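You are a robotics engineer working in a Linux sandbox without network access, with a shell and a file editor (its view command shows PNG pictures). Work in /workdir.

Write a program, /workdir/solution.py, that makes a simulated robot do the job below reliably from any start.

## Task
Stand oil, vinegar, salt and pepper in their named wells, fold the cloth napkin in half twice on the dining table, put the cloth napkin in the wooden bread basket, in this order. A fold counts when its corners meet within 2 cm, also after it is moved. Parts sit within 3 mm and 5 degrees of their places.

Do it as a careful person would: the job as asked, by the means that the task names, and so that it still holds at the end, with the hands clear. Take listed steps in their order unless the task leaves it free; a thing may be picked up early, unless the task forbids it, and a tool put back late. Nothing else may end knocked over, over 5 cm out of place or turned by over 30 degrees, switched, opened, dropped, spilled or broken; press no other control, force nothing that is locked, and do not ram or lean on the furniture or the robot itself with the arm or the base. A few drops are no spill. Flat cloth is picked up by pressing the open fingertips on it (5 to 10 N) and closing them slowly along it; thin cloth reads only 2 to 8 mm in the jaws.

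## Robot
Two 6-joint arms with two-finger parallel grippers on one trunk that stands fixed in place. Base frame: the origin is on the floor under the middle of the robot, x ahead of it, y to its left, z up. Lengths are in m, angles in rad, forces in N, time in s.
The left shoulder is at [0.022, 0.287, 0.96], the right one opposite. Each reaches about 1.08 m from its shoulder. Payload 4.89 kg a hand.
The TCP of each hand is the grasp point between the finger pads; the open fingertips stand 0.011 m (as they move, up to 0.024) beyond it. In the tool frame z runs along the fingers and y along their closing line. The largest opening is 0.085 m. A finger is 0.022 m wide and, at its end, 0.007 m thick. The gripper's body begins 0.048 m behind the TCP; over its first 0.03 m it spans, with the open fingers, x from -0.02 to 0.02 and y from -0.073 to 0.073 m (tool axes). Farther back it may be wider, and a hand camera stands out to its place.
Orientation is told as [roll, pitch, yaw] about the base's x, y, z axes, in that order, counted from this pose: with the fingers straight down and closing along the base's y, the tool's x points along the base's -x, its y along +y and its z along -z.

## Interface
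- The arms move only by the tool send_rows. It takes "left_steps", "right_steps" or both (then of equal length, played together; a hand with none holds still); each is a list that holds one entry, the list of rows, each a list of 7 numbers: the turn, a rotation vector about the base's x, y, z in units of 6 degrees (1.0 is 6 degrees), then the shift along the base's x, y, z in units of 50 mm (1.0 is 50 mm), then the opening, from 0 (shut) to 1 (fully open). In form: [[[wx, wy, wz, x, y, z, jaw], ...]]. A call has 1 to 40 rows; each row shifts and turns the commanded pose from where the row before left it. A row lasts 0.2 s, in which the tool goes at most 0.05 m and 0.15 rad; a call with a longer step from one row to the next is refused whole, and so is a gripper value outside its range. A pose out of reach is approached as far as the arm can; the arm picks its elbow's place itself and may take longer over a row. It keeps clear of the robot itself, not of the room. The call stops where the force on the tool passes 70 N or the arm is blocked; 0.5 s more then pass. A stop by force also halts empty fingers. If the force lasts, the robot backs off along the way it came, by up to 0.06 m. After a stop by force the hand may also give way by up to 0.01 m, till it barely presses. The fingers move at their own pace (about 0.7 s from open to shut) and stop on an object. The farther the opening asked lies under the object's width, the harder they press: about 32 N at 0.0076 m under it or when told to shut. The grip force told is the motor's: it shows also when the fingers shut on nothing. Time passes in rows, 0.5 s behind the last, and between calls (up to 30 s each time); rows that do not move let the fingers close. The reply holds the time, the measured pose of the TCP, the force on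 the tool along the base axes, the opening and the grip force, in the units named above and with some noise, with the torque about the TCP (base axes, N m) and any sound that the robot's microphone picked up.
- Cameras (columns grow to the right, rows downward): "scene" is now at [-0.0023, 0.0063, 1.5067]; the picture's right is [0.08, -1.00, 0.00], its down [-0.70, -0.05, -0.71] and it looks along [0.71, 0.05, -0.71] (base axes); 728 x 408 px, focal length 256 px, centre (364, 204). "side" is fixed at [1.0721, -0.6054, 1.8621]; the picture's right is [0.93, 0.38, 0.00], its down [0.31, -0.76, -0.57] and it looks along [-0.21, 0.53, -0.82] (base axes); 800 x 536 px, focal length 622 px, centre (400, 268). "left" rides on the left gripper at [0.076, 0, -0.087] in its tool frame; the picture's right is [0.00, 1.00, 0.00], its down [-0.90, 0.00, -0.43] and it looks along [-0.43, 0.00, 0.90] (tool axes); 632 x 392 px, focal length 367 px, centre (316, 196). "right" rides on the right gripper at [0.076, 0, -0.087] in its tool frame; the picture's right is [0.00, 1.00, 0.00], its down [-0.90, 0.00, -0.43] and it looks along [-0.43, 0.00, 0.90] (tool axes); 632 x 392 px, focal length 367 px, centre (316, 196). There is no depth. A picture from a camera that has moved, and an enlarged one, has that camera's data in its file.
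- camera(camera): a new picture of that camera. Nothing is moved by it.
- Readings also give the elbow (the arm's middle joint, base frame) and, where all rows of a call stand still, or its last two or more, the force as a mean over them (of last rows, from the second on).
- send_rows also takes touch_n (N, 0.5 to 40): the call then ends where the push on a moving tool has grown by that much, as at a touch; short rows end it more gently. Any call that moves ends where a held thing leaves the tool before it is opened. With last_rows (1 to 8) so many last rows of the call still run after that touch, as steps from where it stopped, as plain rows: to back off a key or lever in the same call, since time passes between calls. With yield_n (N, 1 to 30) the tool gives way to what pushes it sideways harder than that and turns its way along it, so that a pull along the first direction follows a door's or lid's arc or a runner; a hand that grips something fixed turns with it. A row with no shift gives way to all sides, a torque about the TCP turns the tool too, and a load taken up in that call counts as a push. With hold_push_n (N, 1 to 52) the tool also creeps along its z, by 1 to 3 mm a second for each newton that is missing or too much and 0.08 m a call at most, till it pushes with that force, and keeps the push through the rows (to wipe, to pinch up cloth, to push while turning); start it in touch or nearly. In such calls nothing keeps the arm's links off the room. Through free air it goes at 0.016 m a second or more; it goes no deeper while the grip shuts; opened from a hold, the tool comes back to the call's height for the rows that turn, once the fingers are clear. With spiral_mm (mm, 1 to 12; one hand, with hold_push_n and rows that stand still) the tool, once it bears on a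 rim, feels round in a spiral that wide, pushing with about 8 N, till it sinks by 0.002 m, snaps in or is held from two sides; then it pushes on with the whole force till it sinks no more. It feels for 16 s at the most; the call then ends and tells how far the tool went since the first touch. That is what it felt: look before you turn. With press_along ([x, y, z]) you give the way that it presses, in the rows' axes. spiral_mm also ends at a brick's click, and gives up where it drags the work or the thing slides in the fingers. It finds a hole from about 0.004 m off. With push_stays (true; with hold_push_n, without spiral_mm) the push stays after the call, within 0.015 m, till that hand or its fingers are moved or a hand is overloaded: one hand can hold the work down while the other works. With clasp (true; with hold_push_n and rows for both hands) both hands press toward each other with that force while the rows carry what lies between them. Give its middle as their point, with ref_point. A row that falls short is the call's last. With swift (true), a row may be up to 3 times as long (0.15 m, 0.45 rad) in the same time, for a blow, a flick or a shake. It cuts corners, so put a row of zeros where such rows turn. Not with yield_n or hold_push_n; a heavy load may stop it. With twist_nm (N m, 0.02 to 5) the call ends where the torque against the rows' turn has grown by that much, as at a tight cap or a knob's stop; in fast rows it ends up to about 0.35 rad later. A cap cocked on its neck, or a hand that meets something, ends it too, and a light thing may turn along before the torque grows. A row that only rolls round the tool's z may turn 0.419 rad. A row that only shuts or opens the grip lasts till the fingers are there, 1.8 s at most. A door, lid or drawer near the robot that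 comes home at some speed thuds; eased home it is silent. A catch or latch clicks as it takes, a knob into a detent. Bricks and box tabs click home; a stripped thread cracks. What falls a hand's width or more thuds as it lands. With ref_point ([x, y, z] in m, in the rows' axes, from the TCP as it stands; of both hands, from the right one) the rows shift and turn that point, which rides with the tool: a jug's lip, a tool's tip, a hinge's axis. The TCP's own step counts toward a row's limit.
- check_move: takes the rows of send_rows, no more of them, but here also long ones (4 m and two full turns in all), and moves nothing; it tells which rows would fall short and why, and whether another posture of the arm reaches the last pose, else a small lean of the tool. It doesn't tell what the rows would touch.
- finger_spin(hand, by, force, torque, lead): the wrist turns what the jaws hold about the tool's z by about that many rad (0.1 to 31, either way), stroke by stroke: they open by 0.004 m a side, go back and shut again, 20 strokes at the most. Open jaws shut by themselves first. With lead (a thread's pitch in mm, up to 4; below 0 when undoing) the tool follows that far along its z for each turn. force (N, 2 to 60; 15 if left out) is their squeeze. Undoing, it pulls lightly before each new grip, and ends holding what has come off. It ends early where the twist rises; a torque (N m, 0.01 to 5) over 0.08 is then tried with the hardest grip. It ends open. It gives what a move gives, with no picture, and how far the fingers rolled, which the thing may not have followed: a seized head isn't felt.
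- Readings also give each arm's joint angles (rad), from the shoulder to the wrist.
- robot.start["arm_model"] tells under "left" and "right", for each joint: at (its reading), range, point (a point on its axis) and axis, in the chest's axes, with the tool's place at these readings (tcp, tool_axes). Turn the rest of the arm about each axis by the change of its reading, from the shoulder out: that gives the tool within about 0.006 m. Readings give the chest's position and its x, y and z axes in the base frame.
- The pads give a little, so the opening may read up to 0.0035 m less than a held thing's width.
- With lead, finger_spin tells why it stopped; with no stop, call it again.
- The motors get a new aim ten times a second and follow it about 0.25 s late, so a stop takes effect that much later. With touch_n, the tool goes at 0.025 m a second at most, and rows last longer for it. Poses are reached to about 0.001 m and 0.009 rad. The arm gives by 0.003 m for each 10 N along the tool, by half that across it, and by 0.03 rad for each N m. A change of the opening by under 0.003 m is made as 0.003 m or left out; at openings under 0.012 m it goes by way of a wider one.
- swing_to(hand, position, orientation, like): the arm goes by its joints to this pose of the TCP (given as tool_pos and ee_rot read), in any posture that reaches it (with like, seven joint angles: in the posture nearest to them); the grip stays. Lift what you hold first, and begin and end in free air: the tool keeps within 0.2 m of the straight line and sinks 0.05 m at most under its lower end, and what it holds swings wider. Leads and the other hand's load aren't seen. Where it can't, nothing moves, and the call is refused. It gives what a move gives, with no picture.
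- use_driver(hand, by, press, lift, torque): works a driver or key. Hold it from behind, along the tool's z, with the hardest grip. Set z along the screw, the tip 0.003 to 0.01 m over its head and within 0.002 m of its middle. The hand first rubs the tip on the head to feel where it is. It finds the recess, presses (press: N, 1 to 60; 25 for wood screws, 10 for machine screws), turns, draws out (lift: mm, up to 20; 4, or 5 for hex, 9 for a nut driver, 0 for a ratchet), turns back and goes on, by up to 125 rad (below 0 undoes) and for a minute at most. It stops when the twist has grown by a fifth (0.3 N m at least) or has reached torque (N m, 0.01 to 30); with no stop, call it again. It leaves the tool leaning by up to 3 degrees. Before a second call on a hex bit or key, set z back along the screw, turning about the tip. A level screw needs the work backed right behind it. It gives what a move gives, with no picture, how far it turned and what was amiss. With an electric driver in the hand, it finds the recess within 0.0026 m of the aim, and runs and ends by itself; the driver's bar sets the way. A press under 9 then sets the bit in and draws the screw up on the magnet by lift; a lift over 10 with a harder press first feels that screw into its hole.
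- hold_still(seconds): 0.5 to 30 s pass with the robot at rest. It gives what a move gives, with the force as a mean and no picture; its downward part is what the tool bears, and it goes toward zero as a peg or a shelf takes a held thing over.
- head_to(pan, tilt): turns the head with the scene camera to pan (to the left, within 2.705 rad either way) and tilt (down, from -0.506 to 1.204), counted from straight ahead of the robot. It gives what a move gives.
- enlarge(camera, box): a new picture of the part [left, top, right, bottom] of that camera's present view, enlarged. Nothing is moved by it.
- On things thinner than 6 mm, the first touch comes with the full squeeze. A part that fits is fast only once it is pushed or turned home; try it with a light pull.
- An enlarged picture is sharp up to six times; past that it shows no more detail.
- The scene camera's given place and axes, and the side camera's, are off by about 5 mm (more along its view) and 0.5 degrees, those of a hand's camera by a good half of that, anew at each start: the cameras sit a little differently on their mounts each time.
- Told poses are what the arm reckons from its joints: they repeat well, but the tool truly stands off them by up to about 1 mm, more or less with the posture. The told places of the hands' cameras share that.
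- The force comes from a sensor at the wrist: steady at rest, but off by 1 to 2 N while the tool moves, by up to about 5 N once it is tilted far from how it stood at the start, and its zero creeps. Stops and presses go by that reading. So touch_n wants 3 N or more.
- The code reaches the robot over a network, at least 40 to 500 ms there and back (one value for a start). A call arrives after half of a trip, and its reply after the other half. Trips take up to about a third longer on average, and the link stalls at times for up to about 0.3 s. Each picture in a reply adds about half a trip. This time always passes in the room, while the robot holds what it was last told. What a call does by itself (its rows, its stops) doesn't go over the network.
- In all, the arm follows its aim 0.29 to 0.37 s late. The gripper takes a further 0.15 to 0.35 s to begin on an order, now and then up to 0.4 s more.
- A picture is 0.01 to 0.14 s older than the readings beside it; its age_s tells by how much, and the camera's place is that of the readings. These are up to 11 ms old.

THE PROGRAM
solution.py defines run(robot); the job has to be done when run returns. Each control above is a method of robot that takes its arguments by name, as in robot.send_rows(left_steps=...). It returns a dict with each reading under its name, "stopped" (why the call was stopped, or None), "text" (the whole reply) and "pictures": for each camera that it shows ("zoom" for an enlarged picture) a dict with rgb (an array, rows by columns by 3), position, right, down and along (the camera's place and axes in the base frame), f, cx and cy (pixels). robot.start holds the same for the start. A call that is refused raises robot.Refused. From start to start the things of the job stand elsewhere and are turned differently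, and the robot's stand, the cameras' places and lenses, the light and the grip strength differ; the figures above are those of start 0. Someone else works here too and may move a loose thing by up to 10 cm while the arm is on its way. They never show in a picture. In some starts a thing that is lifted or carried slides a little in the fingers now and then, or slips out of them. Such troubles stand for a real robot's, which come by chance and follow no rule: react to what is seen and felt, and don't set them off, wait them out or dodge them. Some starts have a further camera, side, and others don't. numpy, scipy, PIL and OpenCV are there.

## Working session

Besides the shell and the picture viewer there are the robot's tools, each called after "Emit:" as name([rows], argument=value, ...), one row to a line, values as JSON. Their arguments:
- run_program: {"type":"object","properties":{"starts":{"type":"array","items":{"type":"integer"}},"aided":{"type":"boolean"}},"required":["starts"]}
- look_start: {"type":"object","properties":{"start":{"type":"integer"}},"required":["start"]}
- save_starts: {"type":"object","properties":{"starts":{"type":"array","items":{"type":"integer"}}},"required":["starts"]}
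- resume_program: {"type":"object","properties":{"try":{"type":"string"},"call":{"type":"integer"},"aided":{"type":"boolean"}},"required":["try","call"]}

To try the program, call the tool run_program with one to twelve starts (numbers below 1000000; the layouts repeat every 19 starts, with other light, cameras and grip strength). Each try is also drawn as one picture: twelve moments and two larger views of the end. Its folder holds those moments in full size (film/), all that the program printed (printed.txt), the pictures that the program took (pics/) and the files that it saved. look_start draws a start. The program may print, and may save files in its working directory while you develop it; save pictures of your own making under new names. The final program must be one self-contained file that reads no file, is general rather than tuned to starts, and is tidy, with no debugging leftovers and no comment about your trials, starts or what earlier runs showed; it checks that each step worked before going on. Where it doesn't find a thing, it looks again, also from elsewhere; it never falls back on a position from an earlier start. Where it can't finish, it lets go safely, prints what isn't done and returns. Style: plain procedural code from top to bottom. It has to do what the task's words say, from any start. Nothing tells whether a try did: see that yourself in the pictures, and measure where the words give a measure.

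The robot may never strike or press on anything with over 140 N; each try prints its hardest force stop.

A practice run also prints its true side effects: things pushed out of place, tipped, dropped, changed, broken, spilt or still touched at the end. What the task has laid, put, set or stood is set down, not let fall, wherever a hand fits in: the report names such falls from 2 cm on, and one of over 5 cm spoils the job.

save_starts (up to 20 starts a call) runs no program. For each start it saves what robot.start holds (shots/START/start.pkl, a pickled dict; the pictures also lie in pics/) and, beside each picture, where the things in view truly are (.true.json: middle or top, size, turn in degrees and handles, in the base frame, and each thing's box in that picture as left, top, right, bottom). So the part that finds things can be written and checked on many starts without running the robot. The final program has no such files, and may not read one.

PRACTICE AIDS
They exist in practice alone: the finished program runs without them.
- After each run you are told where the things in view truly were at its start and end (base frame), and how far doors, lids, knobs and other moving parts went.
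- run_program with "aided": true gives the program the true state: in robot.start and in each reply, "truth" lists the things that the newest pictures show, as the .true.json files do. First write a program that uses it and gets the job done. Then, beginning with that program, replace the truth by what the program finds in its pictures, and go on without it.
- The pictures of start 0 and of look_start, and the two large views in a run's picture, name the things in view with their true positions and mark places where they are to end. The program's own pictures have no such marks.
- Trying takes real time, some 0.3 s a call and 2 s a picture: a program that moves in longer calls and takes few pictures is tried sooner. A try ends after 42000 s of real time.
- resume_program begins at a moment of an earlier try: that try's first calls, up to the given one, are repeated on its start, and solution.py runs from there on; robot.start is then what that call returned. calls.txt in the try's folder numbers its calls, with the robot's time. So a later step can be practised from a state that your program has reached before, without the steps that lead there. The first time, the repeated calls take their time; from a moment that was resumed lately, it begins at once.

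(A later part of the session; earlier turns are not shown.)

```bash
cd /workdir && sed -n 1,420p main.py
```

```text
"""Stand oil, vinegar, salt and pepper in their wells, fold the napkin in half twice and lay it in the basket.

Everything is found and measured with the two hand cameras. A hand's turn is counted from "fingers straight
down, closing along y"; the hand's own axes are then ahead, left and up. Lengths are in m, angles in rad.
"""
from itertools import chain

import cv2
import numpy as np
from scipy.optimize import least_squares
from scipy.spatial.transform import Rotation

UP = np.array([0.0, 0.0, 1.0])
HANDS = ("left", "right")

# The hands.
WIDE = 0.085
BOTTLE_OPENING = 0.060
FINGERTIP = 0.0245                            # the shut fingertips stand this far beyond the TCP
CAMERA = np.array([-0.076, 0.0, 0.087])       # from the TCP, in the hand's axes
CLEAR_SIGHT = np.array([0.31, 0.0, -0.95])    # through the middle of the part of the picture that no finger hides

# The things.
USUAL_TABLE_HEIGHT = 0.75                     # only to aim the first looks; the height is then measured
BOTTLE_HEIGHT = {"oil": 0.099, "vinegar": 0.099, "salt": 0.074, "pepper": 0.074}
BOTTLE_RADIUS, CAP_RADIUS, CAP_HEIGHT = 0.020, 0.0109, 0.0092
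WELL_RADIUS, WELL_DEPTH, WELL_TO_LABEL = 0.021, 0.018, 0.032
STAND_HEIGHT, BOARD_HEIGHT = 0.026, 0.016
STAND_COLOUR = np.array([125, 94, 68])        # in white light; the labels' colours are judged against it
LABEL_HUE = {"oil": 1.43, "vinegar": -0.28, "salt": 3.7}    # the pepper's label is black
CLOTH_BLUENESS = 0.13
BASKET_HALF, BASKET_WALL, BASKET_HEIGHT, BASKET_FLOOR = 0.115, 0.008, 0.040, 0.004

# The cloth. The opening sets how much of it is drawn up between the fingers.
FIRST_PINCH, SECOND_PINCH, CARRY_PINCH = 0.038, 0.065, 0.038
SECOND_SHIFT, SECOND_SKEW = -0.005, 0.03      # make up for the upper half's longer way round the fold

# Spots that a hand looks at, with its yaw, to search the part of the table that the arms can reach.
SEARCH = {"left": [((0.80, 0.15), 0.0), ((0.78, 0.35), 0.0), ((0.75, -0.03), -0.4), ((0.62, 0.20), 0.0)],
          "right": [((0.80, -0.25), 0.0), ((0.80, -0.30), 0.6), ((0.75, 0.00), 0.4), ((0.62, -0.25), 0.0)]}

state = {}


class Stuck(Exception):
    """A step could not be done."""


# ---------------------------------------------------------------- geometry

def unit(vector):
    return vector / np.linalg.norm(vector)


def level(vector):
    return np.asarray(vector) * [1, 1, 0]


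def heading(angle):
    angle = np.asarray(angle, float)
    return np.stack([np.cos(angle), np.sin(angle), 0 * angle], -1)


def bearing(vector):
    return np.arctan2(vector[..., 1], vector[..., 0])


def ring(count):
    return heading(np.arange(count) * 2 * np.pi / count)


def at_height(point, z):
    return np.array([point[0], point[1], z])


def facing(yaw=0.0, lean=0.0):
    """A hand's turn; a positive lean points the fingers ahead."""
    return Rotation.from_euler("ZY", [yaw, -lean])


# ---------------------------------------------------------------- moving

def reading(hand, name):
    return state["reply"][f"{hand}_{name}"]


def tcp(hand):
    return np.array(reading(hand, "tool_pos"))


def turn(hand):
    return Rotation.from_euler("xyz", reading(hand, "ee_rot"))


def spare_reach(hand, place, rotation):
    """How much of the upper arm's and the forearm's length is left with the TCP in this pose."""
    x, y, z = np.moveaxis(place + rotation.apply(UP) * 0.242 - state["shoulder"][hand], -1, 0)
    return 0.813 - np.hypot(np.sqrt(np.maximum(x ** 2 + y ** 2 - 0.134 ** 2, 0.0)) - 0.1, z)


def within_reach(hand, place, rotation):
    while spare_reach(hand, place, rotation) < 0.002 and np.linalg.norm(level(place)) > 0.4:
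        place = place - 0.002 * unit(level(place - state["shoulder"][hand]))
    return place


def follow(paths, **options):
    """Play a list of (place, turn, opening) for each hand, a row each. Returns why it stopped, or None."""
    rows = {hand: [] for hand in paths}
    last = {hand: (tcp(hand), turn(hand)) for hand in paths}
    for poses in zip(*paths.values()):
        legs = {hand: (pose[0] - last[hand][0], (pose[1] * last[hand][1].inv()).as_rotvec())
                for hand, pose in zip(paths, poses)}
        cuts = 1 + int(max(max(np.linalg.norm(shift) / 0.045, np.linalg.norm(spin) / 0.14)
                           for shift, spin in legs.values()))
        for hand, pose in zip(paths, poses):
            shift, spin = legs[hand]
            row = [*spin / cuts / np.radians(6), *shift / cuts / 0.05, min(pose[2] / WIDE, 1.0)]
            rows[hand] += [[float(value) for value in row]] * cuts
            last[hand] = pose
            state["opening"][hand] = pose[2]
    for first in range(0, max(map(len, rows.values())), 40):
        steps = {f"{hand}_steps": [rows[hand][first:first + 40]] for hand in rows}
        state["reply"] = state["robot"].send_rows(**steps, **options)
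        if state["reply"]["stopped"]:
            break
    return state["reply"]["stopped"]


def slide(goals, step=0.04, spin_step=0.12, **options):
    """Move each hand straight to its (place, turn, opening); None keeps the opening. Returns why it stopped."""
    spins = {hand: (goal[1] * turn(hand).inv()).as_rotvec() for hand, goal in goals.items()}
    count = 1 + int(max(max(np.linalg.norm(goal[0] - tcp(hand)) / step, np.linalg.norm(spins[hand]) / spin_step)
                        for hand, goal in goals.items()))
    paths = {}
    for hand, (place, _, opening) in goals.items():
        opening = state["opening"][hand] if opening is None else opening
        paths[hand] = [(tcp(hand) + (place - tcp(hand)) * part, Rotation.from_rotvec(spins[hand] * part) * turn(hand),
                        opening) for part in np.arange(1, count + 1) / count]
    return follow(paths, **options)


def travel(goals, step=0.04):
    """Move empty hands through free air, and make sure that they arrive."""
    for _ in range(3):
        slide(goals, step)
        if all(np.linalg.norm(tcp(hand) - goal[0]) < 0.004 for hand, goal in goals.items()):
            return
    raise Stuck("a hand did not get where it was sent")


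def set_opening(hand, opening):
    follow({hand: [(tcp(hand), turn(hand), opening)]})


def rise(*hands):
    """Take the hands up to where their fingers clear everything on the table."""
    z = state["table"] + 0.165
    goals = {hand: (within_reach(hand, at_height(tcp(hand), z), turn(hand)), turn(hand), None)
             for hand in hands if tcp(hand)[2] < z - 0.02}
    if goals:
        travel(goals, step=0.03)


def park(*hands):
    rise(*hands)
    travel({hand: (at_height(state["shoulder"][hand] + [0.52, 0, 0], state["table"] + 0.3), facing(), WIDE)
            for hand in hands})


# ---------------------------------------------------------------- cameras

def view_of(picture, mount, opening):
    """A picture with the place that it was taken from; the fingers are blanked out."""
    rgb = np.array(picture["rgb"], np.float32)[..., :3]
    rows, columns = np.indices(rgb.shape[:2])
    low = (rows - picture["cy"]) / picture["f"]
    aside = abs(columns - picture["cx"]) / picture["f"]
    rgb[(low > 0.08 + 0.6 * opening) & (aside > opening * 4 - 0.03)] = np.nan
    axes = np.array([picture["right"], picture["down"], picture["along"]], float).T
    return {"rgb": rgb, "f": picture["f"], "centre": np.array([picture["cx"], picture["cy"]]) - 0.5,
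            "position": np.array(picture["position"], float), "axes": Rotation.from_matrix(axes), "mount": mount}


def look(hand):
    picture = state["robot"].camera(camera=hand)["pictures"][hand]
    return view_of(picture, state["mount"][hand], reading(hand, "grip_width"))


def look_at(hand, spot, distance, yaw=0.0, lean=0.0):
    rotation = facing(yaw, lean)
    place = spot - rotation.apply(CAMERA + CLEAR_SIGHT * distance)
    place[2] = max(place[2], state["table"] + 0.165)
    rise(hand)
    travel({hand: (within_reach(hand, place, rotation), rotation, WIDE)})
    return look(hand)


def searching(hand, z):
    """Views of the table from one place after another, each with the spot that it is aimed at."""
    for spot, yaw in SEARCH[hand]:
        spot = at_height(spot, z)
        yield look_at(hand, spot, 0.5, yaw, 0.15), spot


def eye(view):
    """The camera's place and axes, corrected by how it sits on its mount."""
    return (view["position"] + view["axes"].apply(view["mount"][:3]),
            (view["axes"] * Rotation.from_rotvec(view["mount"][3:])).as_matrix())


def project(view, points):
    place, axes = eye(view)
    local = (points - place) @ axes
    return view["centre"] + view["f"] * local[..., :2] / np.maximum(local[..., 2:], 1e-3)


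def on_plane(view, pixels, z):
    place, axes = eye(view)
    rays = np.concatenate([(pixels - view["centre"]) / view["f"], np.ones_like(pixels[..., :1])], -1) @ axes.T
    return place + rays * (z - place[2]) / rays[..., 2:]


def colours(view, points):
    """The colours seen at a table (rows by columns) of points; NaN where they are out of sight."""
    pixels = project(view, points).astype(np.float32)
    return cv2.remap(view["rgb"], pixels[..., 0], pixels[..., 1], cv2.INTER_LINEAR, borderValue=(np.nan,) * 3)


def grid(centre, half, pitch, yaw=0.0):
    ticks = np.arange(-round(half / pitch), round(half / pitch) + 1) * pitch
    return centre + ticks[:, None, None] * heading(yaw) + ticks[None, :, None] * heading(yaw + np.pi / 2)


def peaks(points, score, least, most=6):
    """The points where the score is highest nearby, best first."""
    score = np.nan_to_num(score).astype(np.float32)
    best = (score == cv2.dilate(score, np.ones((15, 15), np.uint8))) & (score > least)
    return points[best][np.argsort(-score[best])[:most]]


def radial_edges(view, centres, radius, span, rising):
    """Where the brightness steps on each spoke of a circle, and on which spokes it does so clearly."""
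    spokes = ring(len(centres))
    radii = radius + np.arange(-span, span, 0.0001)
    light = colours(view, centres[:, None] + spokes[:, None] * radii[:, None])
    light = light.mean(-1) if rising else -light.min(-1)
    slope = np.nan_to_num(np.gradient(cv2.GaussianBlur(light, (0, 0), sigmaX=3.5, sigmaY=0.01), axis=1))
    where, strength = slope.argmax(1), slope.max(1)
    clear = (where > 0) & (where < len(radii) - 1) & (strength > max(0.3 * np.percentile(strength, 75), 0.2))
    return centres + spokes * radii[where, None], clear


def calibrate(hand, views, marks, measure):
    """Find how a camera sits on its mount from several views of marks on one level plane; returns the marks."""
    marks = np.array(marks)
    for _ in range(2):
        seen = [(view, index, measure(view, mark)) for view in views for index, mark in enumerate(marks)]
        seen = [(view, index, project(view, point)) for view, index, point in seen if point is not None]

        def unpack(values):
            return np.c_[values[7:].reshape(-1, 2), np.full(len(marks), values[6])]

        def misses(values):
            points = unpack(values)
            pixels = [project({**view, "mount": values[:6]}, points[index]) - pixel for view, index, pixel in seen]
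            return np.r_[np.ravel(pixels) / 0.3, values[:3] / 0.003, values[3:6] / 0.005]

        if len(seen) < 2.5 * len(marks):
            return None
        fit = least_squares(misses, np.r_[state["mount"][hand], marks[0, 2], marks[:, :2].ravel()],
                            x_scale=0.001, loss="soft_l1", f_scale=2)
        marks = unpack(fit.x)
        for view in views:
            view["mount"] = fit.x[:6]
    if np.median(abs(fit.fun)) > 3:
        return None
    state["mount"][hand] = fit.x[:6]
    return marks


# ---------------------------------------------------------------- seeing wells and bottles

def chroma(rgb):
    """Colours as complex numbers: the angle is the hue, and the length is zero for greys."""
    return rgb @ [2, -1 + 1.732j, -1 - 1.732j] * (1 / (rgb.sum(-1) + 1))


def tinted(rgb, name):
    """Where the colour is that of the named bottle."""
    red, green, blue = np.moveaxis(rgb + 8, -1, 0)
    if name == "oil":
        return (green > 1.02 * red) & (green > 1.25 * blue)
    if name == "vinegar":
        return (red > 1.4 * green) & (green - blue < 0.3 * (red - green))
    if name == "salt":
        return (blue > 1.35 * red) & (blue > 1.08 * green)
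    return (rgb.max(-1) < 150) & (red < 1.7 * blue) & (blue <= 1.35 * red) & (abs(red / green - 1.07) < 0.26)


def well_centre(view, guess):
    """The middle of the well's mouth near the guess, or None."""
    centre, radius = guess, WELL_RADIUS
    for span in (0.007, 0.002):
        edge, clear = radial_edges(view, np.tile(centre, (72, 1)), radius, span, rising=True)
        if clear.sum() < 40:
            return None
        fit = least_squares(lambda values: np.linalg.norm(edge[clear, :2] - values[:2], axis=1) - values[2],
                            [*centre[:2], radius], x_scale=0.001, loss="cauchy", f_scale=0.0003, gtol=None)
        centre, radius = at_height(fit.x, centre[2]), fit.x[2]
    return centre if (abs(fit.fun) < 0.0005).sum() > 52 and abs(radius - WELL_RADIUS) < 0.002 else None


def label_likeness(view, mouth):
    """For each name, how much of a strip beside the well looks like its label: its colour, lettered in white."""
    out, along = np.meshgrid(WELL_TO_LABEL + np.linspace(-0.0055, 0.0055, 8), np.linspace(-0.023, 0.023, 30))
    strips = ring(90)[:, None] * out.reshape(-1, 1) + np.cross(UP, ring(90))[:, None] * along.reshape(-1, 1)
    wood = colours(view, (mouth + ring(36) * (WELL_RADIUS + 0.0025))[None])[0]
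    rgb = colours(view, mouth + strips) * STAND_COLOUR / np.nanmedian(wood, 0)
    pale = abs(chroma(rgb)) < 0.2
    lettered = (pale & (rgb.min(-1) > 105)).mean(1) > 0.05
    tints = {name: (abs(chroma(rgb)) > 0.12) & (abs(np.angle(chroma(rgb) * np.exp(-1j * hue))) < 0.56)
             for name, hue in LABEL_HUE.items()}
    tints["pepper"] = pale & (rgb.max(-1) < 105)
    return {name: ((tint | pale).mean(1) * (tint.mean(1) > 0.2) * lettered).max() for name, tint in tints.items()}


def see_mouths(view, around, half):
    """The middles of the empty wells in view."""
    pitch = 0.0015
    points = grid(around, half, pitch)
    light = cv2.GaussianBlur(np.log(colours(view, points).mean(-1) + 10), (0, 0), 0.8)

    def beside(offset):
        return np.roll(light, tuple(-np.round(offset[:2] / pitch).astype(int)), (0, 1))

    steps = [beside(spoke * (WELL_RADIUS + 0.0025)) - beside(spoke * (WELL_RADIUS - 0.003)) for spoke in ring(24)]
    mouths = [well_centre(view, point) for point in peaks(points, np.sort(np.nan_to_num(steps), 0)[4], 0.12)]
    return [mouth for mouth in mouths if mouth is not None]


def see_wells(views, around, half):
    """The empty wells in these views, by the name on the label beside each."""
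    found = [(share, name, mouth) for view in views for mouth in see_mouths(view, around, half)
             for name, share in label_likeness(view, mouth).items() if share > 0.7]
    wells = {}
    for _, name, mouth in sorted(found, key=lambda entry: -entry[0]):
        if name not in wells and all(np.linalg.norm(mouth - other) > WELL_RADIUS for other in wells.values()):
            wells[name] = mouth
    return wells


def fit_cap(views, top):
    """The middle of a cap's top, from its outline (the lower rim on the camera's side, the upper beyond), or None."""
    for span in (0.005, 0.0025, 0.0015):
        outlines = []
        for view in views:
            near = ring(72) @ (eye(view)[0] - top) > 0
            edge, clear = radial_edges(view, top - UP * CAP_HEIGHT * near[:, None], CAP_RADIUS, span, rising=False)
            if clear.sum() < 24:
                return None
            outlines.append((view, project(view, edge[clear]), CAP_HEIGHT * near[clear, None]))

        def misses(middle):
            edge = np.concatenate([on_plane(view, pixels, middle[2] - drop) for view, pixels, drop in outlines])
            return np.linalg.norm(edge[:, :2] - middle[:2], axis=1) - CAP_RADIUS

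        fit = least_squares(misses, top, bounds=(top - 0.04, top + 0.04), x_scale=0.001, loss="cauchy",
                            f_scale=0.0003, gtol=None)
        top = fit.x
    return top if (abs(fit.fun) < 0.0007).sum() > 30 * len(views) else None


def shoulder_colours(view, tops, spread):
    """For each of the bottle tops, the colours along the side of its shoulder that faces the camera."""
    toward = bearing(eye(view)[0] - tops)[:, None]
    return colours(view, tops[:, None] + heading(toward + np.linspace(-spread, spread, 12)) * 0.0155 - UP * 0.019)


def bottle_likeness(view, name, tops):
    """For each of the points, how much it looks like the top of a white cap on the named bottle's shoulder."""
    cap, shoulder = colours(view, tops[:, None] + ring(8) * 0.007), shoulder_colours(view, tops, 1.7)
    contrast = np.nan_to_num(cap.min(-1)).min(1) - np.nan_to_num(shoulder.min(-1), nan=255).mean(1)
    return np.clip(contrast / 150, 0, None) * tinted(shoulder, name).mean(1)


def see_bottle(view, name, around, half):
    """The top of the named bottle, taken to be at the height of `around`, or None."""
    points = grid(around, half, 0.0025)
    likeness = bottle_likeness(view, name, points.reshape(-1, 3)).reshape(points.shape[:2])
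    for guess in peaks(points, likeness, 0.15):
        top = fit_cap([view], guess)
        if top is not None and abs(top[2] - around[2]) < 0.035 and bottle_likeness(view, name, top[None])[0] > 0.15:
            return on_plane(view, project(view, top), around[2])
    return None


def see_lying(view, name, around, half):
    """The middle of the named bottle lying on its side, and the bearing of its cap; or None."""
    end = BOTTLE_HEIGHT[name] / 2

    def best_match(centre, reach, pitch, yaws):
        found = []
        for yaw in yaws:
            points = grid(centre, reach + end, pitch, yaw)
            rgb = colours(view, points)
            tint, white = tinted(rgb, name), (abs(chroma(rgb)) < 0.22) & (rgb.min(-1) > 90)

            def share(image, first, last, width):
                window = (int(width / pitch) | 1, int((last - first) / pitch) | 1)
                mean = cv2.blur(image.astype(np.float32), window, borderType=cv2.BORDER_CONSTANT)
                return np.roll(mean, -round((first + last) / 2 / pitch), 0)

            score = (share(tint, -end, 0.02 - end, 0.04) * share(tint, end - 0.032, end - 0.016, 0.034)
                     * share(tint | white, -end, end - 0.025, 0.04) * share(white, end - 0.01, end, 0.022))
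            found.append((score.max(), points.reshape(-1, 3)[score.argmax()], yaw))
        return max(found, key=lambda entry: entry[0])

    _, middle, yaw = best_match(around, half, 0.002, np.radians(np.arange(-180, 180, 12)))
    score, middle, yaw = best_match(middle, 0.008, 0.001, yaw + np.radians(np.arange(-12, 13, 2)))
```

```bash
cd /workdir && sed -n 420,800p main.py
```

```text
    score, middle, yaw = best_match(middle, 0.008, 0.001, yaw + np.radians(np.arange(-12, 13, 2)))
    print(round(score,2), end=' ')
    return (middle, yaw) if score > 0.0 else None


def crossing(views, points):
    """Where the lines of sight to these points, one in each view, come closest."""
    rays = [unit(point - eye(view)[0]) for view, point in zip(views, points)]
    across = [np.eye(3) - np.outer(ray, ray) for ray in rays]
    return np.linalg.solve(sum(across), sum(matrix @ point for matrix, point in zip(across, points)))


# ---------------------------------------------------------------- seeing the napkin and the basket

def blueness(rgb):
    return (rgb[..., 2] - rgb[..., 0]) / (rgb[..., 2] + rgb[..., 0] + 20)


def cloth_outline(view, around, half):
    """The outline of the largest compact blue patch, and whether all of it is in sight; None if there is none."""
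    points = grid(around, half, 0.001)
    blue = blueness(cv2.GaussianBlur(colours(view, points), (0, 0), 1))
    mask = cv2.morphologyEx((blue > CLOTH_BLUENESS).astype(np.uint8), cv2.MORPH_OPEN, np.ones((3, 3), np.uint8))
    patches = [patch for patch in cv2.findContours(mask, cv2.RETR_EXTERNAL, cv2.CHAIN_APPROX_NONE)[0]
               if cv2.contourArea(patch) > max(6000, 0.7 * np.prod(cv2.minAreaRect(patch)[1]))]
    if not patches:
        return None, False
    columns, rows = max(patches, key=cv2.contourArea)[:, 0].T
    hidden = cv2.dilate(np.isnan(blue).astype(np.uint8), np.ones((7, 7), np.uint8), borderValue=1)
    return points[rows, columns], not hidden[rows, columns].any()


def rectangle(outline):
    """The corners of the rectangle round an outline: near right, far right, far left, near left."""
    box = cv2.boxPoints(cv2.minAreaRect((outline[:, :2] * 1000).astype(np.float32))) / 1000
    box = np.c_[box, np.full(4, outline[0, 2])]
    return box[np.argsort(bearing(box - box.mean(0)))]


def tips(outline):
    """The points of an outline that reach farthest toward the corners of the rectangle round it."""
    box = rectangle(outline)
    return outline[np.argmax(outline @ (box - box.mean(0)).T, 0)]


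def cloth_corner(view, guess, outward):
    """The cloth's corner near the guess that points in the given direction, or None."""
    points = grid(guess, 0.035, 0.0005)
    blue = blueness(cv2.GaussianBlur(colours(view, points), (0, 0), 1))
    patches = cv2.findContours((blue > CLOTH_BLUENESS).astype(np.uint8), cv2.RETR_EXTERNAL, cv2.CHAIN_APPROX_NONE)[0]
    if not patches:
        return None
    columns, rows = max(patches, key=cv2.contourArea)[:, 0].T
    outline = points[rows, columns]
    tip = outline[np.argmax(outline @ outward)]
    if abs(tip - guess).max() > 0.02 or np.isnan(colours(view, (tip + ring(12) * 0.008)[None])).any():
        return None
    edge = outline[abs(np.linalg.norm(outline - tip, axis=1) - 0.009) < 0.005] - tip
    normals = heading(bearing(outward) + np.array([np.pi / 4, -np.pi / 4]))
    offsets = edge @ normals.T
    sides = [offsets[offsets.argmax(1) == index, index] for index in (0, 1)]
    return tip + np.array([side.mean() for side in sides]) @ normals if min(map(len, sides)) > 8 else None


def see_basket(view, around, half):
    """The middle of the basket's floor and its yaw, from the square of its straw-coloured rim, or None."""
    def best_square(centre, reach, pitch, yaws):
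        found = []
        for yaw in yaws:
            points = grid(centre, reach + BASKET_HALF + 0.01, pitch, yaw)
            rgb = colours(view, points)
            straw = np.clip(rgb[..., 1] - 0.7 * rgb[..., 2], 0, 130)
            inner, outer = round((BASKET_HALF - 0.003) / pitch), round((BASKET_HALF + 0.004) / pitch)
            sides = []
            for axis in (0, 1):
                window = (int(0.17 / pitch) | 1, 1)[::1 - 2 * axis]
                for sign in (-1, 1):
                    step = np.roll(straw, sign * inner, axis) - np.roll(straw, sign * outer, axis)
                    sides.append(cv2.blur(np.clip(np.nan_to_num(step), -40, 40), window))
            score = np.sort(sides, 0)[:3].mean(0)[outer:-outer, outer:-outer]
            found.append((score.max(), points[outer:-outer, outer:-outer].reshape(-1, 3)[score.argmax()], yaw))
        return max(found, key=lambda entry: entry[0])

    rim = at_height(around, state["table"] + BASKET_HEIGHT - 0.003)
    _, rim, yaw = best_square(rim, half, 0.002, np.radians(np.arange(-45, 45, 3)))
    score, rim, yaw = best_square(rim, 0.006, 0.001, yaw + np.radians(np.arange(-3, 3.1, 0.5)))
    return (at_height(rim, state["table"] + BASKET_FLOOR), yaw) if score > 18 else None


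# ---------------------------------------------------------------- finding things

def find_table():
    """Measure the table's height, and the left camera's mount, on the corners of the flat napkin."""
    for view, spot in searching("left", state["table"]):
        outline, _ = cloth_outline(view, spot, 0.45)
        if outline is None:
            continue
        box = rectangle(outline)
        middle = box.mean(0)
        views = [look_at("left", middle, 0.54, 0.0, 0.25), look_at("left", (box[2] + box[3]) / 2, 0.36, -1.3, 0.2)]
        views += [look_at("left", box[3], 0.24, yaw, lean) for yaw, lean in ((-1.2, 0.0), (0.0, 0.45), (1.0, 0.0))]
        corners = calibrate("left", [view] + views, box, lambda view, mark: cloth_corner(view, mark, mark - middle))
        if corners is not None:
            state["table"] = corners[0, 2] - 0.001
            return corners
    raise Stuck("the napkin was not found")


def find_stand():
    """The four wells by name; the right camera's mount is measured on them."""
    for view, spot in searching("right", state["table"] + BOARD_HEIGHT + STAND_HEIGHT):
        mouths = see_mouths(view, spot, 0.3)
        if len(mouths) < 2:
            continue
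        middle = np.median(mouths, 0)
        views = [look_at("right", middle + [0, aside, 0], 0.25, yaw, lean)
                 for aside, yaw, lean in ((0, -1.2, 0), (-0.05, 0, 0.4), (0.05, 0, 0), (0, 1.2, 0))]
        wells = see_wells(views, middle, 0.12)
        if len(wells) == len(BOTTLE_HEIGHT):
            mouths = calibrate("right", [view] + views, list(wells.values()), well_centre)
            if mouths is not None:
                return dict(zip(wells, mouths))
    raise Stuck("the stand's four wells were not found")


def find_well(name, last):
    """The named well, measured from straight above; it is sought afresh if it is not where it was last seen."""
    for view, spot in chain([(None, last)], searching("right", last[2])):
        rough = spot if view is None else see_wells([view], spot, 0.3).get(name)
        for yaw in (0.0, 0.8, -0.8) if rough is not None else ():
            above = look_at("right", rough, 0.24, yaw)
            unmoved = [mouth for mouth in see_mouths(above, last, 0.04) if np.linalg.norm(mouth - last) < 0.003]
            well = unmoved[0] if unmoved else see_wells([above], rough, 0.06).get(name)
            if well is not None and np.linalg.norm(well - rough) < 0.02:
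                return well
    raise Stuck(f"the {name} well was not found")


def find_bottles(names, tops, board):
    """Bring the tops of the named bottles up to date, looking first where they were last seen."""
    views = searching("right", board)
    if all(name in tops for name in names):
        spot = np.mean([tops[name] for name in names], 0)
        views = chain([(look_at("right", spot, 0.3, 0.0, 0.15), spot)], views)
    for view, spot in views:
        heights = {name: tops[name][2] if name in tops else board + BOTTLE_HEIGHT[name] for name in names}
        seen = {name: see_bottle(view, name, at_height(spot, z), 0.22) for name, z in heights.items()}
        tops.update({name: top for name, top in seen.items() if top is not None})
        names = [name for name, top in seen.items() if top is None]
        if not names:
            return
    raise Stuck(f"the {names[0]} was not found standing")


def find_cloth(last, size):
    """The outline of the whole napkin, about `size` across, looking first where it should be."""
    for view, spot in chain([(None, last)], searching("left", last[2])):
        outline = spot[None] if view is None else cloth_outline(view, spot, 0.45)[0]
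        for extra in (0.0, 0.03, 0.1) if outline is not None else ():
            spot = (outline.min(0) + outline.max(0)) / 2
            view = look_at("left", spot, 0.18 + 1.2 * size + extra, 0.0, 0.25 if size > 0.2 else 0.0)
            outline, whole = cloth_outline(view, spot, 0.28)
            if whole:
                return outline, view
            if outline is None:
                break
    raise Stuck("the napkin was not found")


def find_basket(last=None):
    """The middle of the basket's floor and its yaw, looking first where it was last seen."""
    views = searching("left", state["table"])
    for view, spot in views if last is None else chain([(None, last)], views):
        rough = (spot,) if view is None else see_basket(view, spot, 0.28)
        if rough is not None:
            basket = see_basket(look_at("left", rough[0], 0.5, 0.0, 0.05), rough[0], 0.11)
            if basket is not None:
                return basket
    raise Stuck("the basket was not found")


# ---------------------------------------------------------------- standing the bottles in their wells

def hand_shape(opening):
    """Points on the fingers, the gripper's body and the camera, from the TCP in the hand's axes."""
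    fingers = [(ahead * half, side * (opening / 2 + out), up) for ahead in (-1, 0, 1) for side in (-1, 1)
               for half, out, up in ((0.011, 0.008, -0.022), (0.013, 0.018, 0.01), (0.02, 0.032, 0.04))]
    body = [(ahead, left, 0.046) for ahead in (-0.02, 0.02) for left in (-0.045, -0.03, 0.03, 0.045)]
    camera = [(ahead, left, 0.055) for ahead in (-0.04, -0.06, -0.08, -0.1) for left in (-0.025, 0, 0.025)]
    return np.array(fingers + body + camera)


def clearance(places, shape, tops):
    """The least distance of a shape from the bottles with these tops, for each row of places."""
    points = places[..., None, None, :] + shape[:, None]
    depth = tops[:, 2] - points[..., 2]
    aside = np.linalg.norm(points[..., :2] - tops[:, :2], axis=-1)
    aside -= np.interp(depth, [CAP_HEIGHT, 0.027], [CAP_RADIUS, BOTTLE_RADIUS])
    return np.maximum(aside, -depth).min((-3, -2, -1))


def safety(gap):
    """What a gap is worth: a narrow one counts heavily, and a wide one no more than a sufficient one."""
    return np.interp(gap, [-0.05, 0.0, 0.007, 0.012], [-1.0, -0.04, 0.007, 0.012])


def plan_carry(foot, grip, well, others, turns):
    """The best of the (yaw, lean) turns for the hand, and its way to above the well: low, round the other bottles."""
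    start, goal = (at_height(place, max(foot[2], well[2]) + grip + 0.01) for place in (foot, well))
    aside = np.cross(UP, unit(goal - start + 1e-6))
    ways = [[start, start + (goal - start) * first + aside * out, start + (goal - start) * second + aside * out, goal]
            for out in np.arange(-0.09, 0.091, 0.01) for first in (0, 0.15, 0.3) for second in (0.55, 0.75, 1)]
    over = others[:, 2].max() + grip + 0.015
    ways = np.array(ways + [[start, at_height(start, over), at_height(goal, over), goal]])
    effort = 0.02 * np.linalg.norm(np.diff(ways, axis=1), axis=2).sum(1) + 0.04 * np.ptp(ways[..., 2], axis=1)
    places = np.concatenate(np.linspace(ways[:, :-1], ways[:, 1:], 14), 1)
    ends = np.array([[foot + UP * grip], [well + UP * (grip - WELL_DEPTH)]])
    plans = []
    for yaw, lean in turns:
        rotation = facing(yaw, lean)
        room = clearance(ends, rotation.apply(hand_shape(BOTTLE_OPENING)), others).min()
        reached = spare_reach("right", ways + UP * 0.02, rotation).min(1) > 0
        if room > 0 and reached.any():
            loaded = np.r_[rotation.apply(hand_shape(2 * BOTTLE_RADIUS)), ring(16) * BOTTLE_RADIUS - UP * grip]
            merit = np.where(reached, safety(clearance(places, loaded, others)) + safety(room) - effort, -np.inf)
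            plans.append((merit.max() - 0.002 * abs(yaw) - 0.06 * lean, yaw, lean, ways[merit.argmax()]))
    return max(plans, key=lambda plan: plan[0])[1:] if plans else None


def measure_bottle(name, top, yaw, lean, tallest):
    """The bottle's top from two sides, ending above it with the hand turned for the grip; None if it is gone."""
    views, seen = [], []
    for rotation in (facing(yaw - np.copysign(1.3, yaw), lean), facing(yaw, lean)):
        place = at_height(top, max(top[2] + 0.04, tallest + 0.035))
        travel({"right": (within_reach("right", place, rotation), rotation, BOTTLE_OPENING)})
        views.append(look("right"))
        seen.append(see_bottle(views[-1], name, top, 0.04))
        if seen[-1] is None:
            return None
    if np.linalg.norm(seen[0] - seen[1]) > 0.025:
        return None
    return fit_cap(views, crossing(views, seen))


def holds_bottle():
    return abs(reading("right", "grip_width") - 2 * BOTTLE_RADIUS) < 0.004


def put_hand(place, rotation, step):
    """Move the right hand and take out what it misses by."""
    for _ in range(3):
        if slide({"right": (place, rotation, None)}, step) or np.linalg.norm(tcp("right") - place) < 0.0004:
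            return


def still_there(view, name, top):
    """Whether the named bottle's shoulder, and its cap as long as that is in sight, are where they were measured."""
    if np.isnan(colours(view, (top + ring(8) * 0.007)[None])).any():
        return tinted(shoulder_colours(view, top[None], 0.9), name).mean() > 0.4
    return bottle_likeness(view, name, top[None])[0] > 0.1


def grip_bottle(name, top, grip, rotation):
    """Go down round the bottle, watching it, and shut on it. Returns its foot from the TCP, in the hand's axes, or None."""
    foot = top - UP * BOTTLE_HEIGHT[name]
    for place in np.linspace(top + UP * 0.03, foot + UP * grip, 6):
        if slide({"right": (within_reach("right", place, rotation), rotation, BOTTLE_OPENING)}, 0.005, touch_n=6):
            return None
        if not still_there(look("right"), name, top):
            return None
    set_opening("right", 0.0)
    return turn("right").inv().apply(foot - tcp("right")) * [1, 0, 1] if holds_bottle() else None


def lower_bottle(z, rotation):
    """Lower the held bottle until it bears on something or the TCP is at this height."""
    slide({"right": (at_height(tcp("right"), z), rotation, None)}, 0.004, touch_n=4)


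def let_go_of_bottle():
    set_opening("right", BOTTLE_OPENING - 0.006)
    rise("right")


def seat_bottle(well, foot_in_hand, rotation):
    """Lower the bottle into the well; where it meets the rim, lift it and try a little to the side."""
    above = well - rotation.apply(foot_in_hand)
    height = tcp("right")[2]
    for nudge in [np.zeros(3), *ring(6) * 0.0012, *ring(8) * 0.0022]:
        put_hand(at_height(above + nudge, height), rotation, 0.02)
        if not holds_bottle():
            return False
        lower_bottle(above[2] - WELL_DEPTH - 0.004, rotation)
        if tcp("right")[2] < above[2] - 0.005:
            return True
        height = tcp("right")[2] + 0.004
        slide({"right": (at_height(tcp("right"), height), rotation, None)})
    return False


def carry_bottle(way, rotation):
    """Take the held bottle along the way, a leg at a time; False if it slips out."""
    for place in way:
        if holds_bottle() and np.linalg.norm(place - tcp("right")) > 0.003:
            slide({"right": (place, rotation, None)}, 0.02)
    return holds_bottle()


def stands_at(view, name, seat):
    top = see_bottle(view, name, seat, 0.02)
    return top is not None and np.linalg.norm(top - seat) < 0.005


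def not_in_their_wells(seats):
    """Those of the named bottles whose tops are not seen where they are when seated."""
    for yaw in (0.0, 0.8, -0.8):
        if seats:
            view = look_at("right", np.mean(list(seats.values()), 0), 0.15 + 0.02 * len(seats), yaw, 0.2)
            seats = {name: seat for name, seat in seats.items() if not stands_at(view, name, seat)}
    return list(seats)


def stand_bottle(name, well, tops):
    """One try at putting the named bottle in its well; True once it is seen standing there."""
    height = BOTTLE_HEIGHT[name]
    grip = min(height - 0.026, 0.066)
    others = np.array([top for other, top in tops.items() if other != name])
    turns = [(yaw, lean) for lean in (0.0, 0.15, 0.3) for yaw in np.radians(np.arange(-90, 91, 15))]
    plan = plan_carry(tops[name] - UP * height, grip, well, others, turns)
    top = plan and measure_bottle(name, tops[name], *plan[:2], others[:, 2].max())
    if top is None:
        return False
    tops[name] = top
    plan = plan_carry(top - UP * height, grip, well, others, [plan[:2]])
    if plan is None:
        return False
    rotation, way = facing(*plan[:2]), plan[2]
    foot_in_hand = grip_bottle(name, top, grip, rotation)
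    seated = (foot_in_hand is not None and carry_bottle(way[:-1], rotation)
              and seat_bottle(well, foot_in_hand, rotation))
    if not seated and carry_bottle(way[::-1], rotation):
        lower_bottle(top[2] - height + grip - 0.004, rotation)
    let_go_of_bottle()
    if seated:
        tops[name] = well + UP * (height - WELL_DEPTH)
    return seated and not not_in_their_wells({name: tops[name]})


def stand_bottles():
    """Put each bottle in its well. Returns where their tops then are."""
    wells, tops = find_stand(), {}
    board = wells["oil"][2] - STAND_HEIGHT
    for name in BOTTLE_HEIGHT:
        for _ in range(8):
            well = find_well(name, wells[name])
            shifted = np.linalg.norm(well - wells[name]) > 0.004
            wells[name] = well
            find_bottles([other for other in BOTTLE_HEIGHT if shifted or other not in state["done"]], tops, board)
            if stand_bottle(name, well, tops):
                state["done"].append(name)
                break
        else:
            raise Stuck(f"the {name} did not go into its well")
    park("right")
    return tops


# ---------------------------------------------------------------- handling cloth

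def holds_cloth(*hands):
    return all(0.0008 < reading(hand, "grip_width") < 0.012 for hand in hands)


def tighten(hand):
    """The fingers stop early on a soft wad of cloth: ease them and shut them again until they squeeze it."""
    for _ in range(4):
        if reading(hand, "grasp_force") < 22:
            eased = max(reading(hand, "grip_width") + 0.0022, 0.006)
            follow({hand: [(tcp(hand), turn(hand), opening) for opening in (eased, 0.0)]})
```

```bash
cd /workdir && sed -n 800,1200p main.py; cat mk.sh; cat shim.py
```

```text
def pinch(spots, opening, drift=np.zeros(3), closing=(0.75, 0.5, 0.25, 0)):
    """Press each hand's open fingertips on its (spot, turn) and shut them along the cloth; True if all hold it.

    The hands shift by `drift` while the fingers shut."""
    for height, step in ((0.05, 0.04), (0.0035, 0.02)):
        slide({hand: (at_height(spot, state["table"] + FINGERTIP + height), rotation, opening)
               for hand, (spot, rotation) in spots.items()}, step)
    parts = (1, 1, 1, 1, 1, *closing)
    follow({hand: [(tcp(hand) + drift * (1 - part), turn(hand), opening * part) for part in parts] for hand in spots},
           hold_push_n=7)
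    for hand in spots:
        tighten(hand)
    return holds_cloth(*spots)


def regrip(hand, higher):
    """Open a little and take the raised ridge again, higher up; True if its layers are then pressed tight."""
    rows = [(0, 0.014)] + [(higher, 0.014)] * 3 + [(higher, 0)] * 2
    follow({hand: [(tcp(hand) + UP * up, turn(hand), width) for up, width in rows]})
    return reading(hand, "grip_width") < 0.0032


def hoist(spots, height, step):
    """Lift the pinched cloth until the fingertips are this far over the table; True if it is still held."""
    slide({hand: (at_height(tcp(hand), state["table"] + FINGERTIP + height), rotation, 0.0)
           for hand, (_, rotation) in spots.items()}, step)
    return holds_cloth(*spots)


def lay_down(ends, direction, profile, sweep):
    """Lay hanging cloth down along the direction, up to each hand's (end, turn), and let go of it.

    The profile's rows are the fingertips' distance before the end, their height over it and the hand's tilt.
    Opening, the fingers sweep on past the end, which flattens the crease."""
    profile = np.array(profile)[::-1]

    def pose(hand, before):
        end, rotation = ends[hand]
        height, tilt = (np.interp(before, profile[:, 0], profile[:, column]) for column in (1, 2))
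        rotation = Rotation.from_rotvec(np.cross(UP, direction) * tilt) * rotation
        return end - direction * before + UP * height + rotation.apply(UP) * FINGERTIP, rotation, 0.0

    befores = [profile[-1, 0], *np.arange(0, profile[-1, 0], 0.012)[::-1]]
    if not slide({hand: pose(hand, befores[0]) for hand in ends}, 0.02, 0.08):
        follow({hand: [pose(hand, before) for before in befores] for hand in ends})
    slope = np.sin(profile[0, 2])
    rows = [(0.003 * k, 0.004 * k * slope, 0.0085 * k) for k in (1, 2, 3)]
    rows += [(0.009 + sweep * k / 3, 0.012 * slope + 0.002 * k, 0.0255) for k in (1, 2, 3)]
    follow({hand: [(tcp(hand) + direction * on + UP * up, turn(hand), width) for on, up, width in rows]
            for hand in ends})
    rise(*ends)


def drop_pinch(*hands):
    """Give up a pinch: lower whatever is held onto the table, open and go up."""
    slide({hand: (at_height(tcp(hand), state["table"] + FINGERTIP + 0.015), turn(hand), None) for hand in hands}, 0.02)
    follow({hand: [(tcp(hand), turn(hand), 0.03)] for hand in hands})
    rise(*hands)


def extent(outline, ahead):
    """The middle of an outline and its size along `ahead` and across, from the middle parts of its four sides."""
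    axes = np.array([ahead, np.cross(UP, ahead)])
    local = outline @ axes.T
    local -= (centre := (local.min(0) + local.max(0)) / 2)
    sides = np.array([[np.median(local[(abs(local[:, 1 - axis]) < 0.04) & (sign * local[:, axis] > 0), axis])
                       for sign in (-1, 1)] for axis in (0, 1)])
    return at_height((centre + sides.mean(1)) @ axes, outline[0, 2]), sides[:, 1] - sides[:, 0]


# ---------------------------------------------------------------- folding the napkin

def basket_axes(yaw):
    return heading([yaw, yaw + np.pi / 2])


def touching_point(corners, basket):
    """Where the basket stands on the napkin's edge or right against it, or None."""
    middle, yaw = basket
    square = ring(180) / abs(ring(180)).max(1, keepdims=True) * BASKET_HALF
    rim = middle + square[:, :2] @ basket_axes(yaw)
    napkin = corners[:, :2].astype(np.float32)
    depth = np.array([cv2.pointPolygonTest(napkin, (float(x), float(y)), True) for x, y, _ in rim])
    return rim[depth.argmax()] if depth.max() > -0.005 else None


def push_basket_off(corners, basket, touch, most):
    """Hold the napkin down with the right hand, and push the basket off its edge from inside with the left."""
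    middle, yaw = basket
    away = unit(corners[2] + corners[3] - corners[0] - corners[1])
    touch = touch + unit(middle - touch) * 0.012
    line = np.concatenate([start + np.arange(0, 0.3, 0.002)[:, None] * away for start in (middle, touch)])
    inside = abs((line - middle) @ basket_axes(yaw).T).max(1) < BASKET_HALF - BASKET_WALL - 0.022
    finger, hold = line[inside][-1], touch - away * 0.26
    holding, pushing = facing(bearing(-away)), facing(yaw)
    for height, step in ((0.14, 0.04), (0.03, 0.025)):
        travel({"right": (within_reach("right", at_height(hold, state["table"] + height), holding), holding, 0.0),
                "left": (at_height(finger, state["table"] + height + 0.008), pushing, 0.0)}, step)
    follow({"right": [(tcp("right"), turn("right"), 0.0)] * 6}, hold_push_n=16, push_stays=True)
    start, unloaded = tcp("left"), np.array(reading("left", "force"))
    for stroke in np.arange(0.008, most + 0.013, 0.008):
        slide({"left": (start + away * stroke, pushing, None)}, 0.004)
        pull = np.linalg.norm(level(reading("left", "force") - unloaded))
        if pull > 25 or (stroke > 0.028 and pull < 2):
            break
    slide({"left": (tcp("left") - away * 0.008, pushing, None)})
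    rise(*HANDS)
    park("right")


def clear_napkin(middle):
    """Find the flat napkin and make sure that the basket is off it. Returns its corners and the basket."""
    basket = find_basket()
    home = basket[0]
    for tries_left in (2, 1, 0):
        corners = tips(find_cloth(middle, 0.3)[0])
        touch, leeway = touching_point(corners, basket), 0.045 - np.linalg.norm(basket[0] - home)
        if touch is None or leeway < 0.015 or not tries_left:
            return corners, basket
        push_basket_off(corners, basket, touch, leeway)
        basket = find_basket(basket[0])


def side_grips(corners):
    """For each hand, the spot on the first fold's line near its side of the napkin, and its turn there."""
    ahead = unit(corners[1] + corners[2] - corners[0] - corners[3])
    inset = np.cross(UP, ahead) * 0.03
    return ahead, {"right": (corners[:2].mean(0) + inset, facing(bearing(-inset))),
                   "left": (corners[2:].mean(0) - inset, facing(bearing(inset)))}


def corners_from_above(corners):
    """Bring both hands over the napkin's sides and measure the corners from there; None if one is not in place."""
    ahead, spots = side_grips(corners)
    travel({hand: (within_reach(hand, spot + UP * 0.21 - ahead * 0.02, rotation), rotation, FIRST_PINCH)
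            for hand, (spot, rotation) in spots.items()})
    views = [look("right")] * 2 + [look("left")] * 2
    seen = [cloth_corner(view, corner, corner - corners.mean(0)) for view, corner in zip(views, corners)]
    return None if any(corner is None for corner in seen) else np.array(seen)


def first_fold(corners):
    """Pinch the napkin's middle line at both sides, lift until the halves hang together, and lay them down.

    Returns the middle of the folded strip and the napkin's width."""
    for _ in range(3):
        measured = corners_from_above(corners)
        if measured is not None:
            ahead, spots = side_grips(measured)
            width = np.linalg.norm(measured[1] + measured[2] - measured[0] - measured[3]) / 2
            hang = (width - FIRST_PINCH) / 2
            if pinch(spots, FIRST_PINCH):
                state["table"] = np.mean([tcp(hand)[2] for hand in HANDS]) - FINGERTIP
                if hoist(spots, hang + 0.02, 0.02):
                    ends = {hand: (at_height(spot - ahead * 0.12, state["table"]), rotation)
                            for hand, (spot, rotation) in spots.items()}
                    lay_down(ends, -ahead, [(0.18, hang + 0.022, 0.3), (0, 0.01, 0.55)], 0.025)
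                    park("right")
                    return measured.mean(0) - ahead * 0.055, width
            drop_pinch(*HANDS)
        park("right")
        corners = tips(find_cloth(corners.mean(0), 0.3)[0])
    raise Stuck("the napkin could not be picked up for the first fold")


def measure_strip(middle, width):
    """The middle of the once-folded napkin, on the line that brings its open corners together, and its yaw."""
    outline, view = find_cloth(at_height(middle, state["table"] + 0.002), width / 2)
    box = rectangle(outline)
    ahead, left = basket_axes(bearing(box[1] + box[2] - box[0] - box[3]))
    ends = [cloth_corner(view, box[1], ahead - left), cloth_corner(view, box[2], ahead + left)]
    ends = box[1:3] if any(end is None for end in ends) else np.array(ends)
    left = unit(ends[1] - ends[0])
    middle, size = extent(outline, np.cross(left, UP))
    if abs(size - [width / 2, width]).max() > 0.025:
        raise Stuck("the first fold did not come out even")
    return middle + left * ((ends.mean(0) - middle) @ left), bearing(left) - np.pi / 2


def second_fold(middle, width):
    """Pinch the strip's middle with the left hand, lift until the halves hang together, and lay them down.

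    The last stretch drags them along the table, which pulls the layers straight.
    Returns the middle of the folded square and the direction of its closed side."""
    hang = (width - SECOND_PINCH) / 2 + 0.013
    for _ in range(3):
        middle, yaw = measure_strip(middle, width)
        if "first fold" not in state["done"]:
            state["done"].append("first fold")
        left, rotation = heading(yaw + np.pi / 2), facing(yaw + SECOND_SKEW)
        spots = {"left": (middle + left * SECOND_SHIFT, rotation)}
        if pinch(spots, SECOND_PINCH):
            for higher in (0.008, 0.003, 0.0, 0.0):
                if regrip("left", higher):
                    break
        if holds_cloth("left") and hoist(spots, hang + 0.035, 0.02):
            profile = [(0.24, hang + 0.03, 0.15), (0.185, hang - 0.015, 0.25), (0.06, 0.016, 0.5), (0, 0.012, 0.5)]
            lay_down({"left": (at_height(middle + left * 0.08, state["table"]), rotation)}, left, profile, 0.035)
            return middle + left * 0.03, left
        drop_pinch("left")
    raise Stuck("the napkin could not be picked up for the second fold")


# ---------------------------------------------------------------- putting the napkin in the basket

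def measure_square(middle, spine, width):
    """The twice-folded napkin's outline, its middle, and how far it is from there to its closed side."""
    outline, _ = find_cloth(middle + UP * 0.002, width / 2)
    middle, size = extent(outline, spine)
    if abs(size - width / 2).max() > 0.025:
        raise Stuck("the napkin does not lie folded to a quarter")
    return outline, middle - UP * 0.002, size[0] / 2


def stow_napkin(middle, spine, width, basket):
    """Pinch the folded napkin by its closed side, so that the layers hang together, and lay it in the basket.

    The inner finger stays where it is set down, and so keeps the layers from sliding over each other."""
    middle = at_height(middle, state["table"])
    for _ in range(3):
        floor, yaw = basket = find_basket(basket[0])
        _, middle, half = measure_square(middle, spine, width)
        if "second fold" not in state["done"]:
            state["done"].append("second fold")
        spots = {"left": (middle + spine * (half - CARRY_PINCH / 2 + 0.004), facing(bearing(spine) - np.pi / 2))}
        if not (pinch(spots, CARRY_PINCH, -spine * CARRY_PINCH / 2, (0.85, 0.7, 0.55, 0.4, 0.25, 0.1, 0, 0, 0)) and hoist(spots, 0.175, 0.025)):
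            drop_pinch("left")
            continue
        spine = heading(yaw + np.pi / 2)
        profile = [(0.165, 0.17, 0), (0.143, 0.12, 0), (0.06, 0.06, 0.125), (0, 0.012, 0.25)]
        end = at_height(floor + spine * 0.04, state["table"] + BASKET_FLOOR)
        lay_down({"left": (end, facing(yaw))}, spine, profile, 0.012)
        outline, middle, _ = measure_square(floor, spine, width)
        floor, yaw = basket = find_basket(floor)
        if abs((outline - floor) @ basket_axes(yaw).T).max() < BASKET_HALF:
            state["done"].append("napkin in the basket")
            return
    raise Stuck("the napkin did not end up inside the basket")


# ---------------------------------------------------------------- the job

def let_go_safely():
    """Set down whatever the hands hold, and take them out of the way."""
    for hand in HANDS:
        if state["opening"][hand] == 0 and reading(hand, "grip_width") > 0.0008:
            slide({hand: (at_height(tcp(hand), state["table"] + 0.04), turn(hand), None)}, 0.005, touch_n=4)
            set_opening(hand, reading(hand, "grip_width") + 0.015)
    park(*HANDS)


def run(robot):
    start = robot.start
    state.update(robot=robot, reply=start, table=USUAL_TABLE_HEIGHT, done=[], opening=dict.fromkeys(HANDS, WIDE),
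                 mount={hand: np.zeros(6) for hand in HANDS},
                 shoulder={hand: np.add(start["chest position"], start["arm_model"][hand]["point"][0]) for hand in HANDS})
    try:
        park(*HANDS)
        corners = find_table()
        park("left")
        seats = stand_bottles()
        corners, basket = clear_napkin(corners.mean(0))
        middle, width = first_fold(corners)
        middle, spine = second_fold(middle, width)
        stow_napkin(middle, spine, width, basket)
        park("left")
        for name in not_in_their_wells(seats):
            state["done"].remove(name)
    except (Stuck, robot.Refused) as trouble:
        print(f"Stopped: {trouble}.")
    try:
        let_go_safely()
    except (Stuck, robot.Refused) as trouble:
        print(f"The hands could not be cleared: {trouble}.")
    steps = [*BOTTLE_HEIGHT, "first fold", "second fold", "napkin in the basket"]
    missing = [step for step in steps if step not in state["done"]]
    print("Not done: " + ", ".join(missing) if missing else "All done.")
#!/bin/bash
# mk.sh EXPFILE "python lines"
(cat main.py shim.py $1; echo "$2") > solution.py


# ======================= development shim (not part of the final program)
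import builtins as _b, functools as _ft, time as _time, traceback as _tb, os as _os, re as _re
np.set_printoptions(precision=4, suppress=True, linewidth=220)
_T0 = _time.time()
_S = {"depth": 0, "truth": {}, "calls": 0}
def _log(*a):
    with open("log.txt", "a") as f: _b.print(*a, file=f)
def _short(v):
    if isinstance(v, dict): return "<view>" if "rgb" in v else "{" + ", ".join(f"{k}:{_short(x)}" for k, x in v.items()) + "}"
    if isinstance(v, (list, tuple)): return "(" + ", ".join(_short(x) for x in v[:6]) + (",.." if len(v) > 6 else "") + ")"
    if isinstance(v, Rotation): return "R" + str(v.as_euler("ZYX").round(2))
    if isinstance(v, np.ndarray): return str(v.tolist() if v.dtype == bool else v.round(4).tolist()).replace(" ", "") if v.size <= 15 else f"<{v.shape}>"
    if isinstance(v, (float, np.floating)): return f"{v:.4f}"
    return str(v)
def _trace(name):
    f = globals()[name]
    @_ft.wraps(f)
    def g(*a, **k):
        _S["depth"] += 1
        try: r = f(*a, **k)
        finally: _S["depth"] -= 1
        _log(f"{state['reply']['t']:6.1f} #{_S['calls']} w{_time.time()-_T0:.0f} " + " " * _S["depth"] + name, a[0] if a and isinstance(a[0], str) else "", "->", _short(r))
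        if name in _AFTER: _AFTER[name](a, r)
        return r
    globals()[name] = g
def _thing(n): return _S["truth"].get(n)
def _gaps(tag):
    o = _thing("cloth napkin")
    if not o or "own_corners" not in o: return
    c = np.array(o["own_corners"])[:, :2]; d = lambda i, j: np.round((c[i] - c[j]) * 1000).astype(int)
    _log("GAP", tag, "NR-FR", d(0, 1), "NL-FL", d(3, 2), "FL-FR", d(2, 1), "NL-NR", d(3, 0), "top", o["top_z"], "max", round(1000 * max(np.linalg.norm(a - b) for a in c for b in c)), "C", o["own_corners"])
_N = {"oil": "oil cruet", "vinegar": "vinegar cruet", "salt": "salt cellar", "pepper": "pepper pot"}
def _bottle(a, r):
    o = _thing(_N[a[0]])
    if o: _log("   TRUE", a[0], {k: v for k, v in o.items() if k not in ("name", "box")})
def _widths(a, r): _log("   widths", *[(h, reading(h, "grip_width"), reading(h, "grasp_force"), float(round(tcp(h)[2], 4))) for h in a[0]])
_AFTER = {"measure_strip": lambda a, r: _gaps("1"), "measure_square": lambda a, r: _gaps("2" if "second fold" not in state["done"] else "3"),
          "measure_bottle": _bottle, "stand_bottle": _bottle, "pinch": _widths, "hoist": _widths,
          "regrip": lambda a, r: _widths([[a[0]]], r), "calibrate": lambda a, r: _log("   mount", state["mount"][a[0]])}
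for _n in ("find_table find_stand calibrate find_well find_bottles find_cloth find_basket plan_carry measure_bottle grip_bottle "
           "lower_bottle seat_bottle carry_bottle not_in_their_wells stand_bottle pinch regrip hoist lay_down drop_pinch extent touching_point "
           "push_basket_off clear_napkin corners_from_above first_fold measure_strip second_fold measure_square stow_napkin see_basket").split():
    if _n in globals(): _trace(_n)
class _Robot:
    def __init__(self, robot): self._r = robot; self.start = robot.start; self.Refused = robot.Refused
    def __getattr__(self, name):
        f = getattr(self._r, name)
        def g(**k):
            r = f(**k); _S["calls"] += 1
            t = r.get("truth")
            if t:
                for o in (t["things"] if isinstance(t, dict) else t):
                    if "centre" in o or "own_corners" in o: _S["truth"][o["name"]] = o
            if r.get("stopped"): _log(f"{r['t']:6.1f} #{_S['calls']}    stopped:", str(r["stopped"])[:110], [(h, r[h + "_tool_pos"], r[h + "_force"]) for h in HANDS if h + "_steps" in k])
            return r
        return g
_run = run
def print(*a): _log("PRINT", *a); _b.print(*a)
def _start(): return int(_re.search(r"start(\d+)", _os.getcwd()).group(1))
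def run(robot):
    try:
        if "_setup" in globals(): _setup(_start())
        _run(_Robot(robot))
    except Exception:
        _log("EXC", _tb.format_exc())
    _log("END wall", round(_time.time() - _T0), "cpu", round(_time.process_time()))
```

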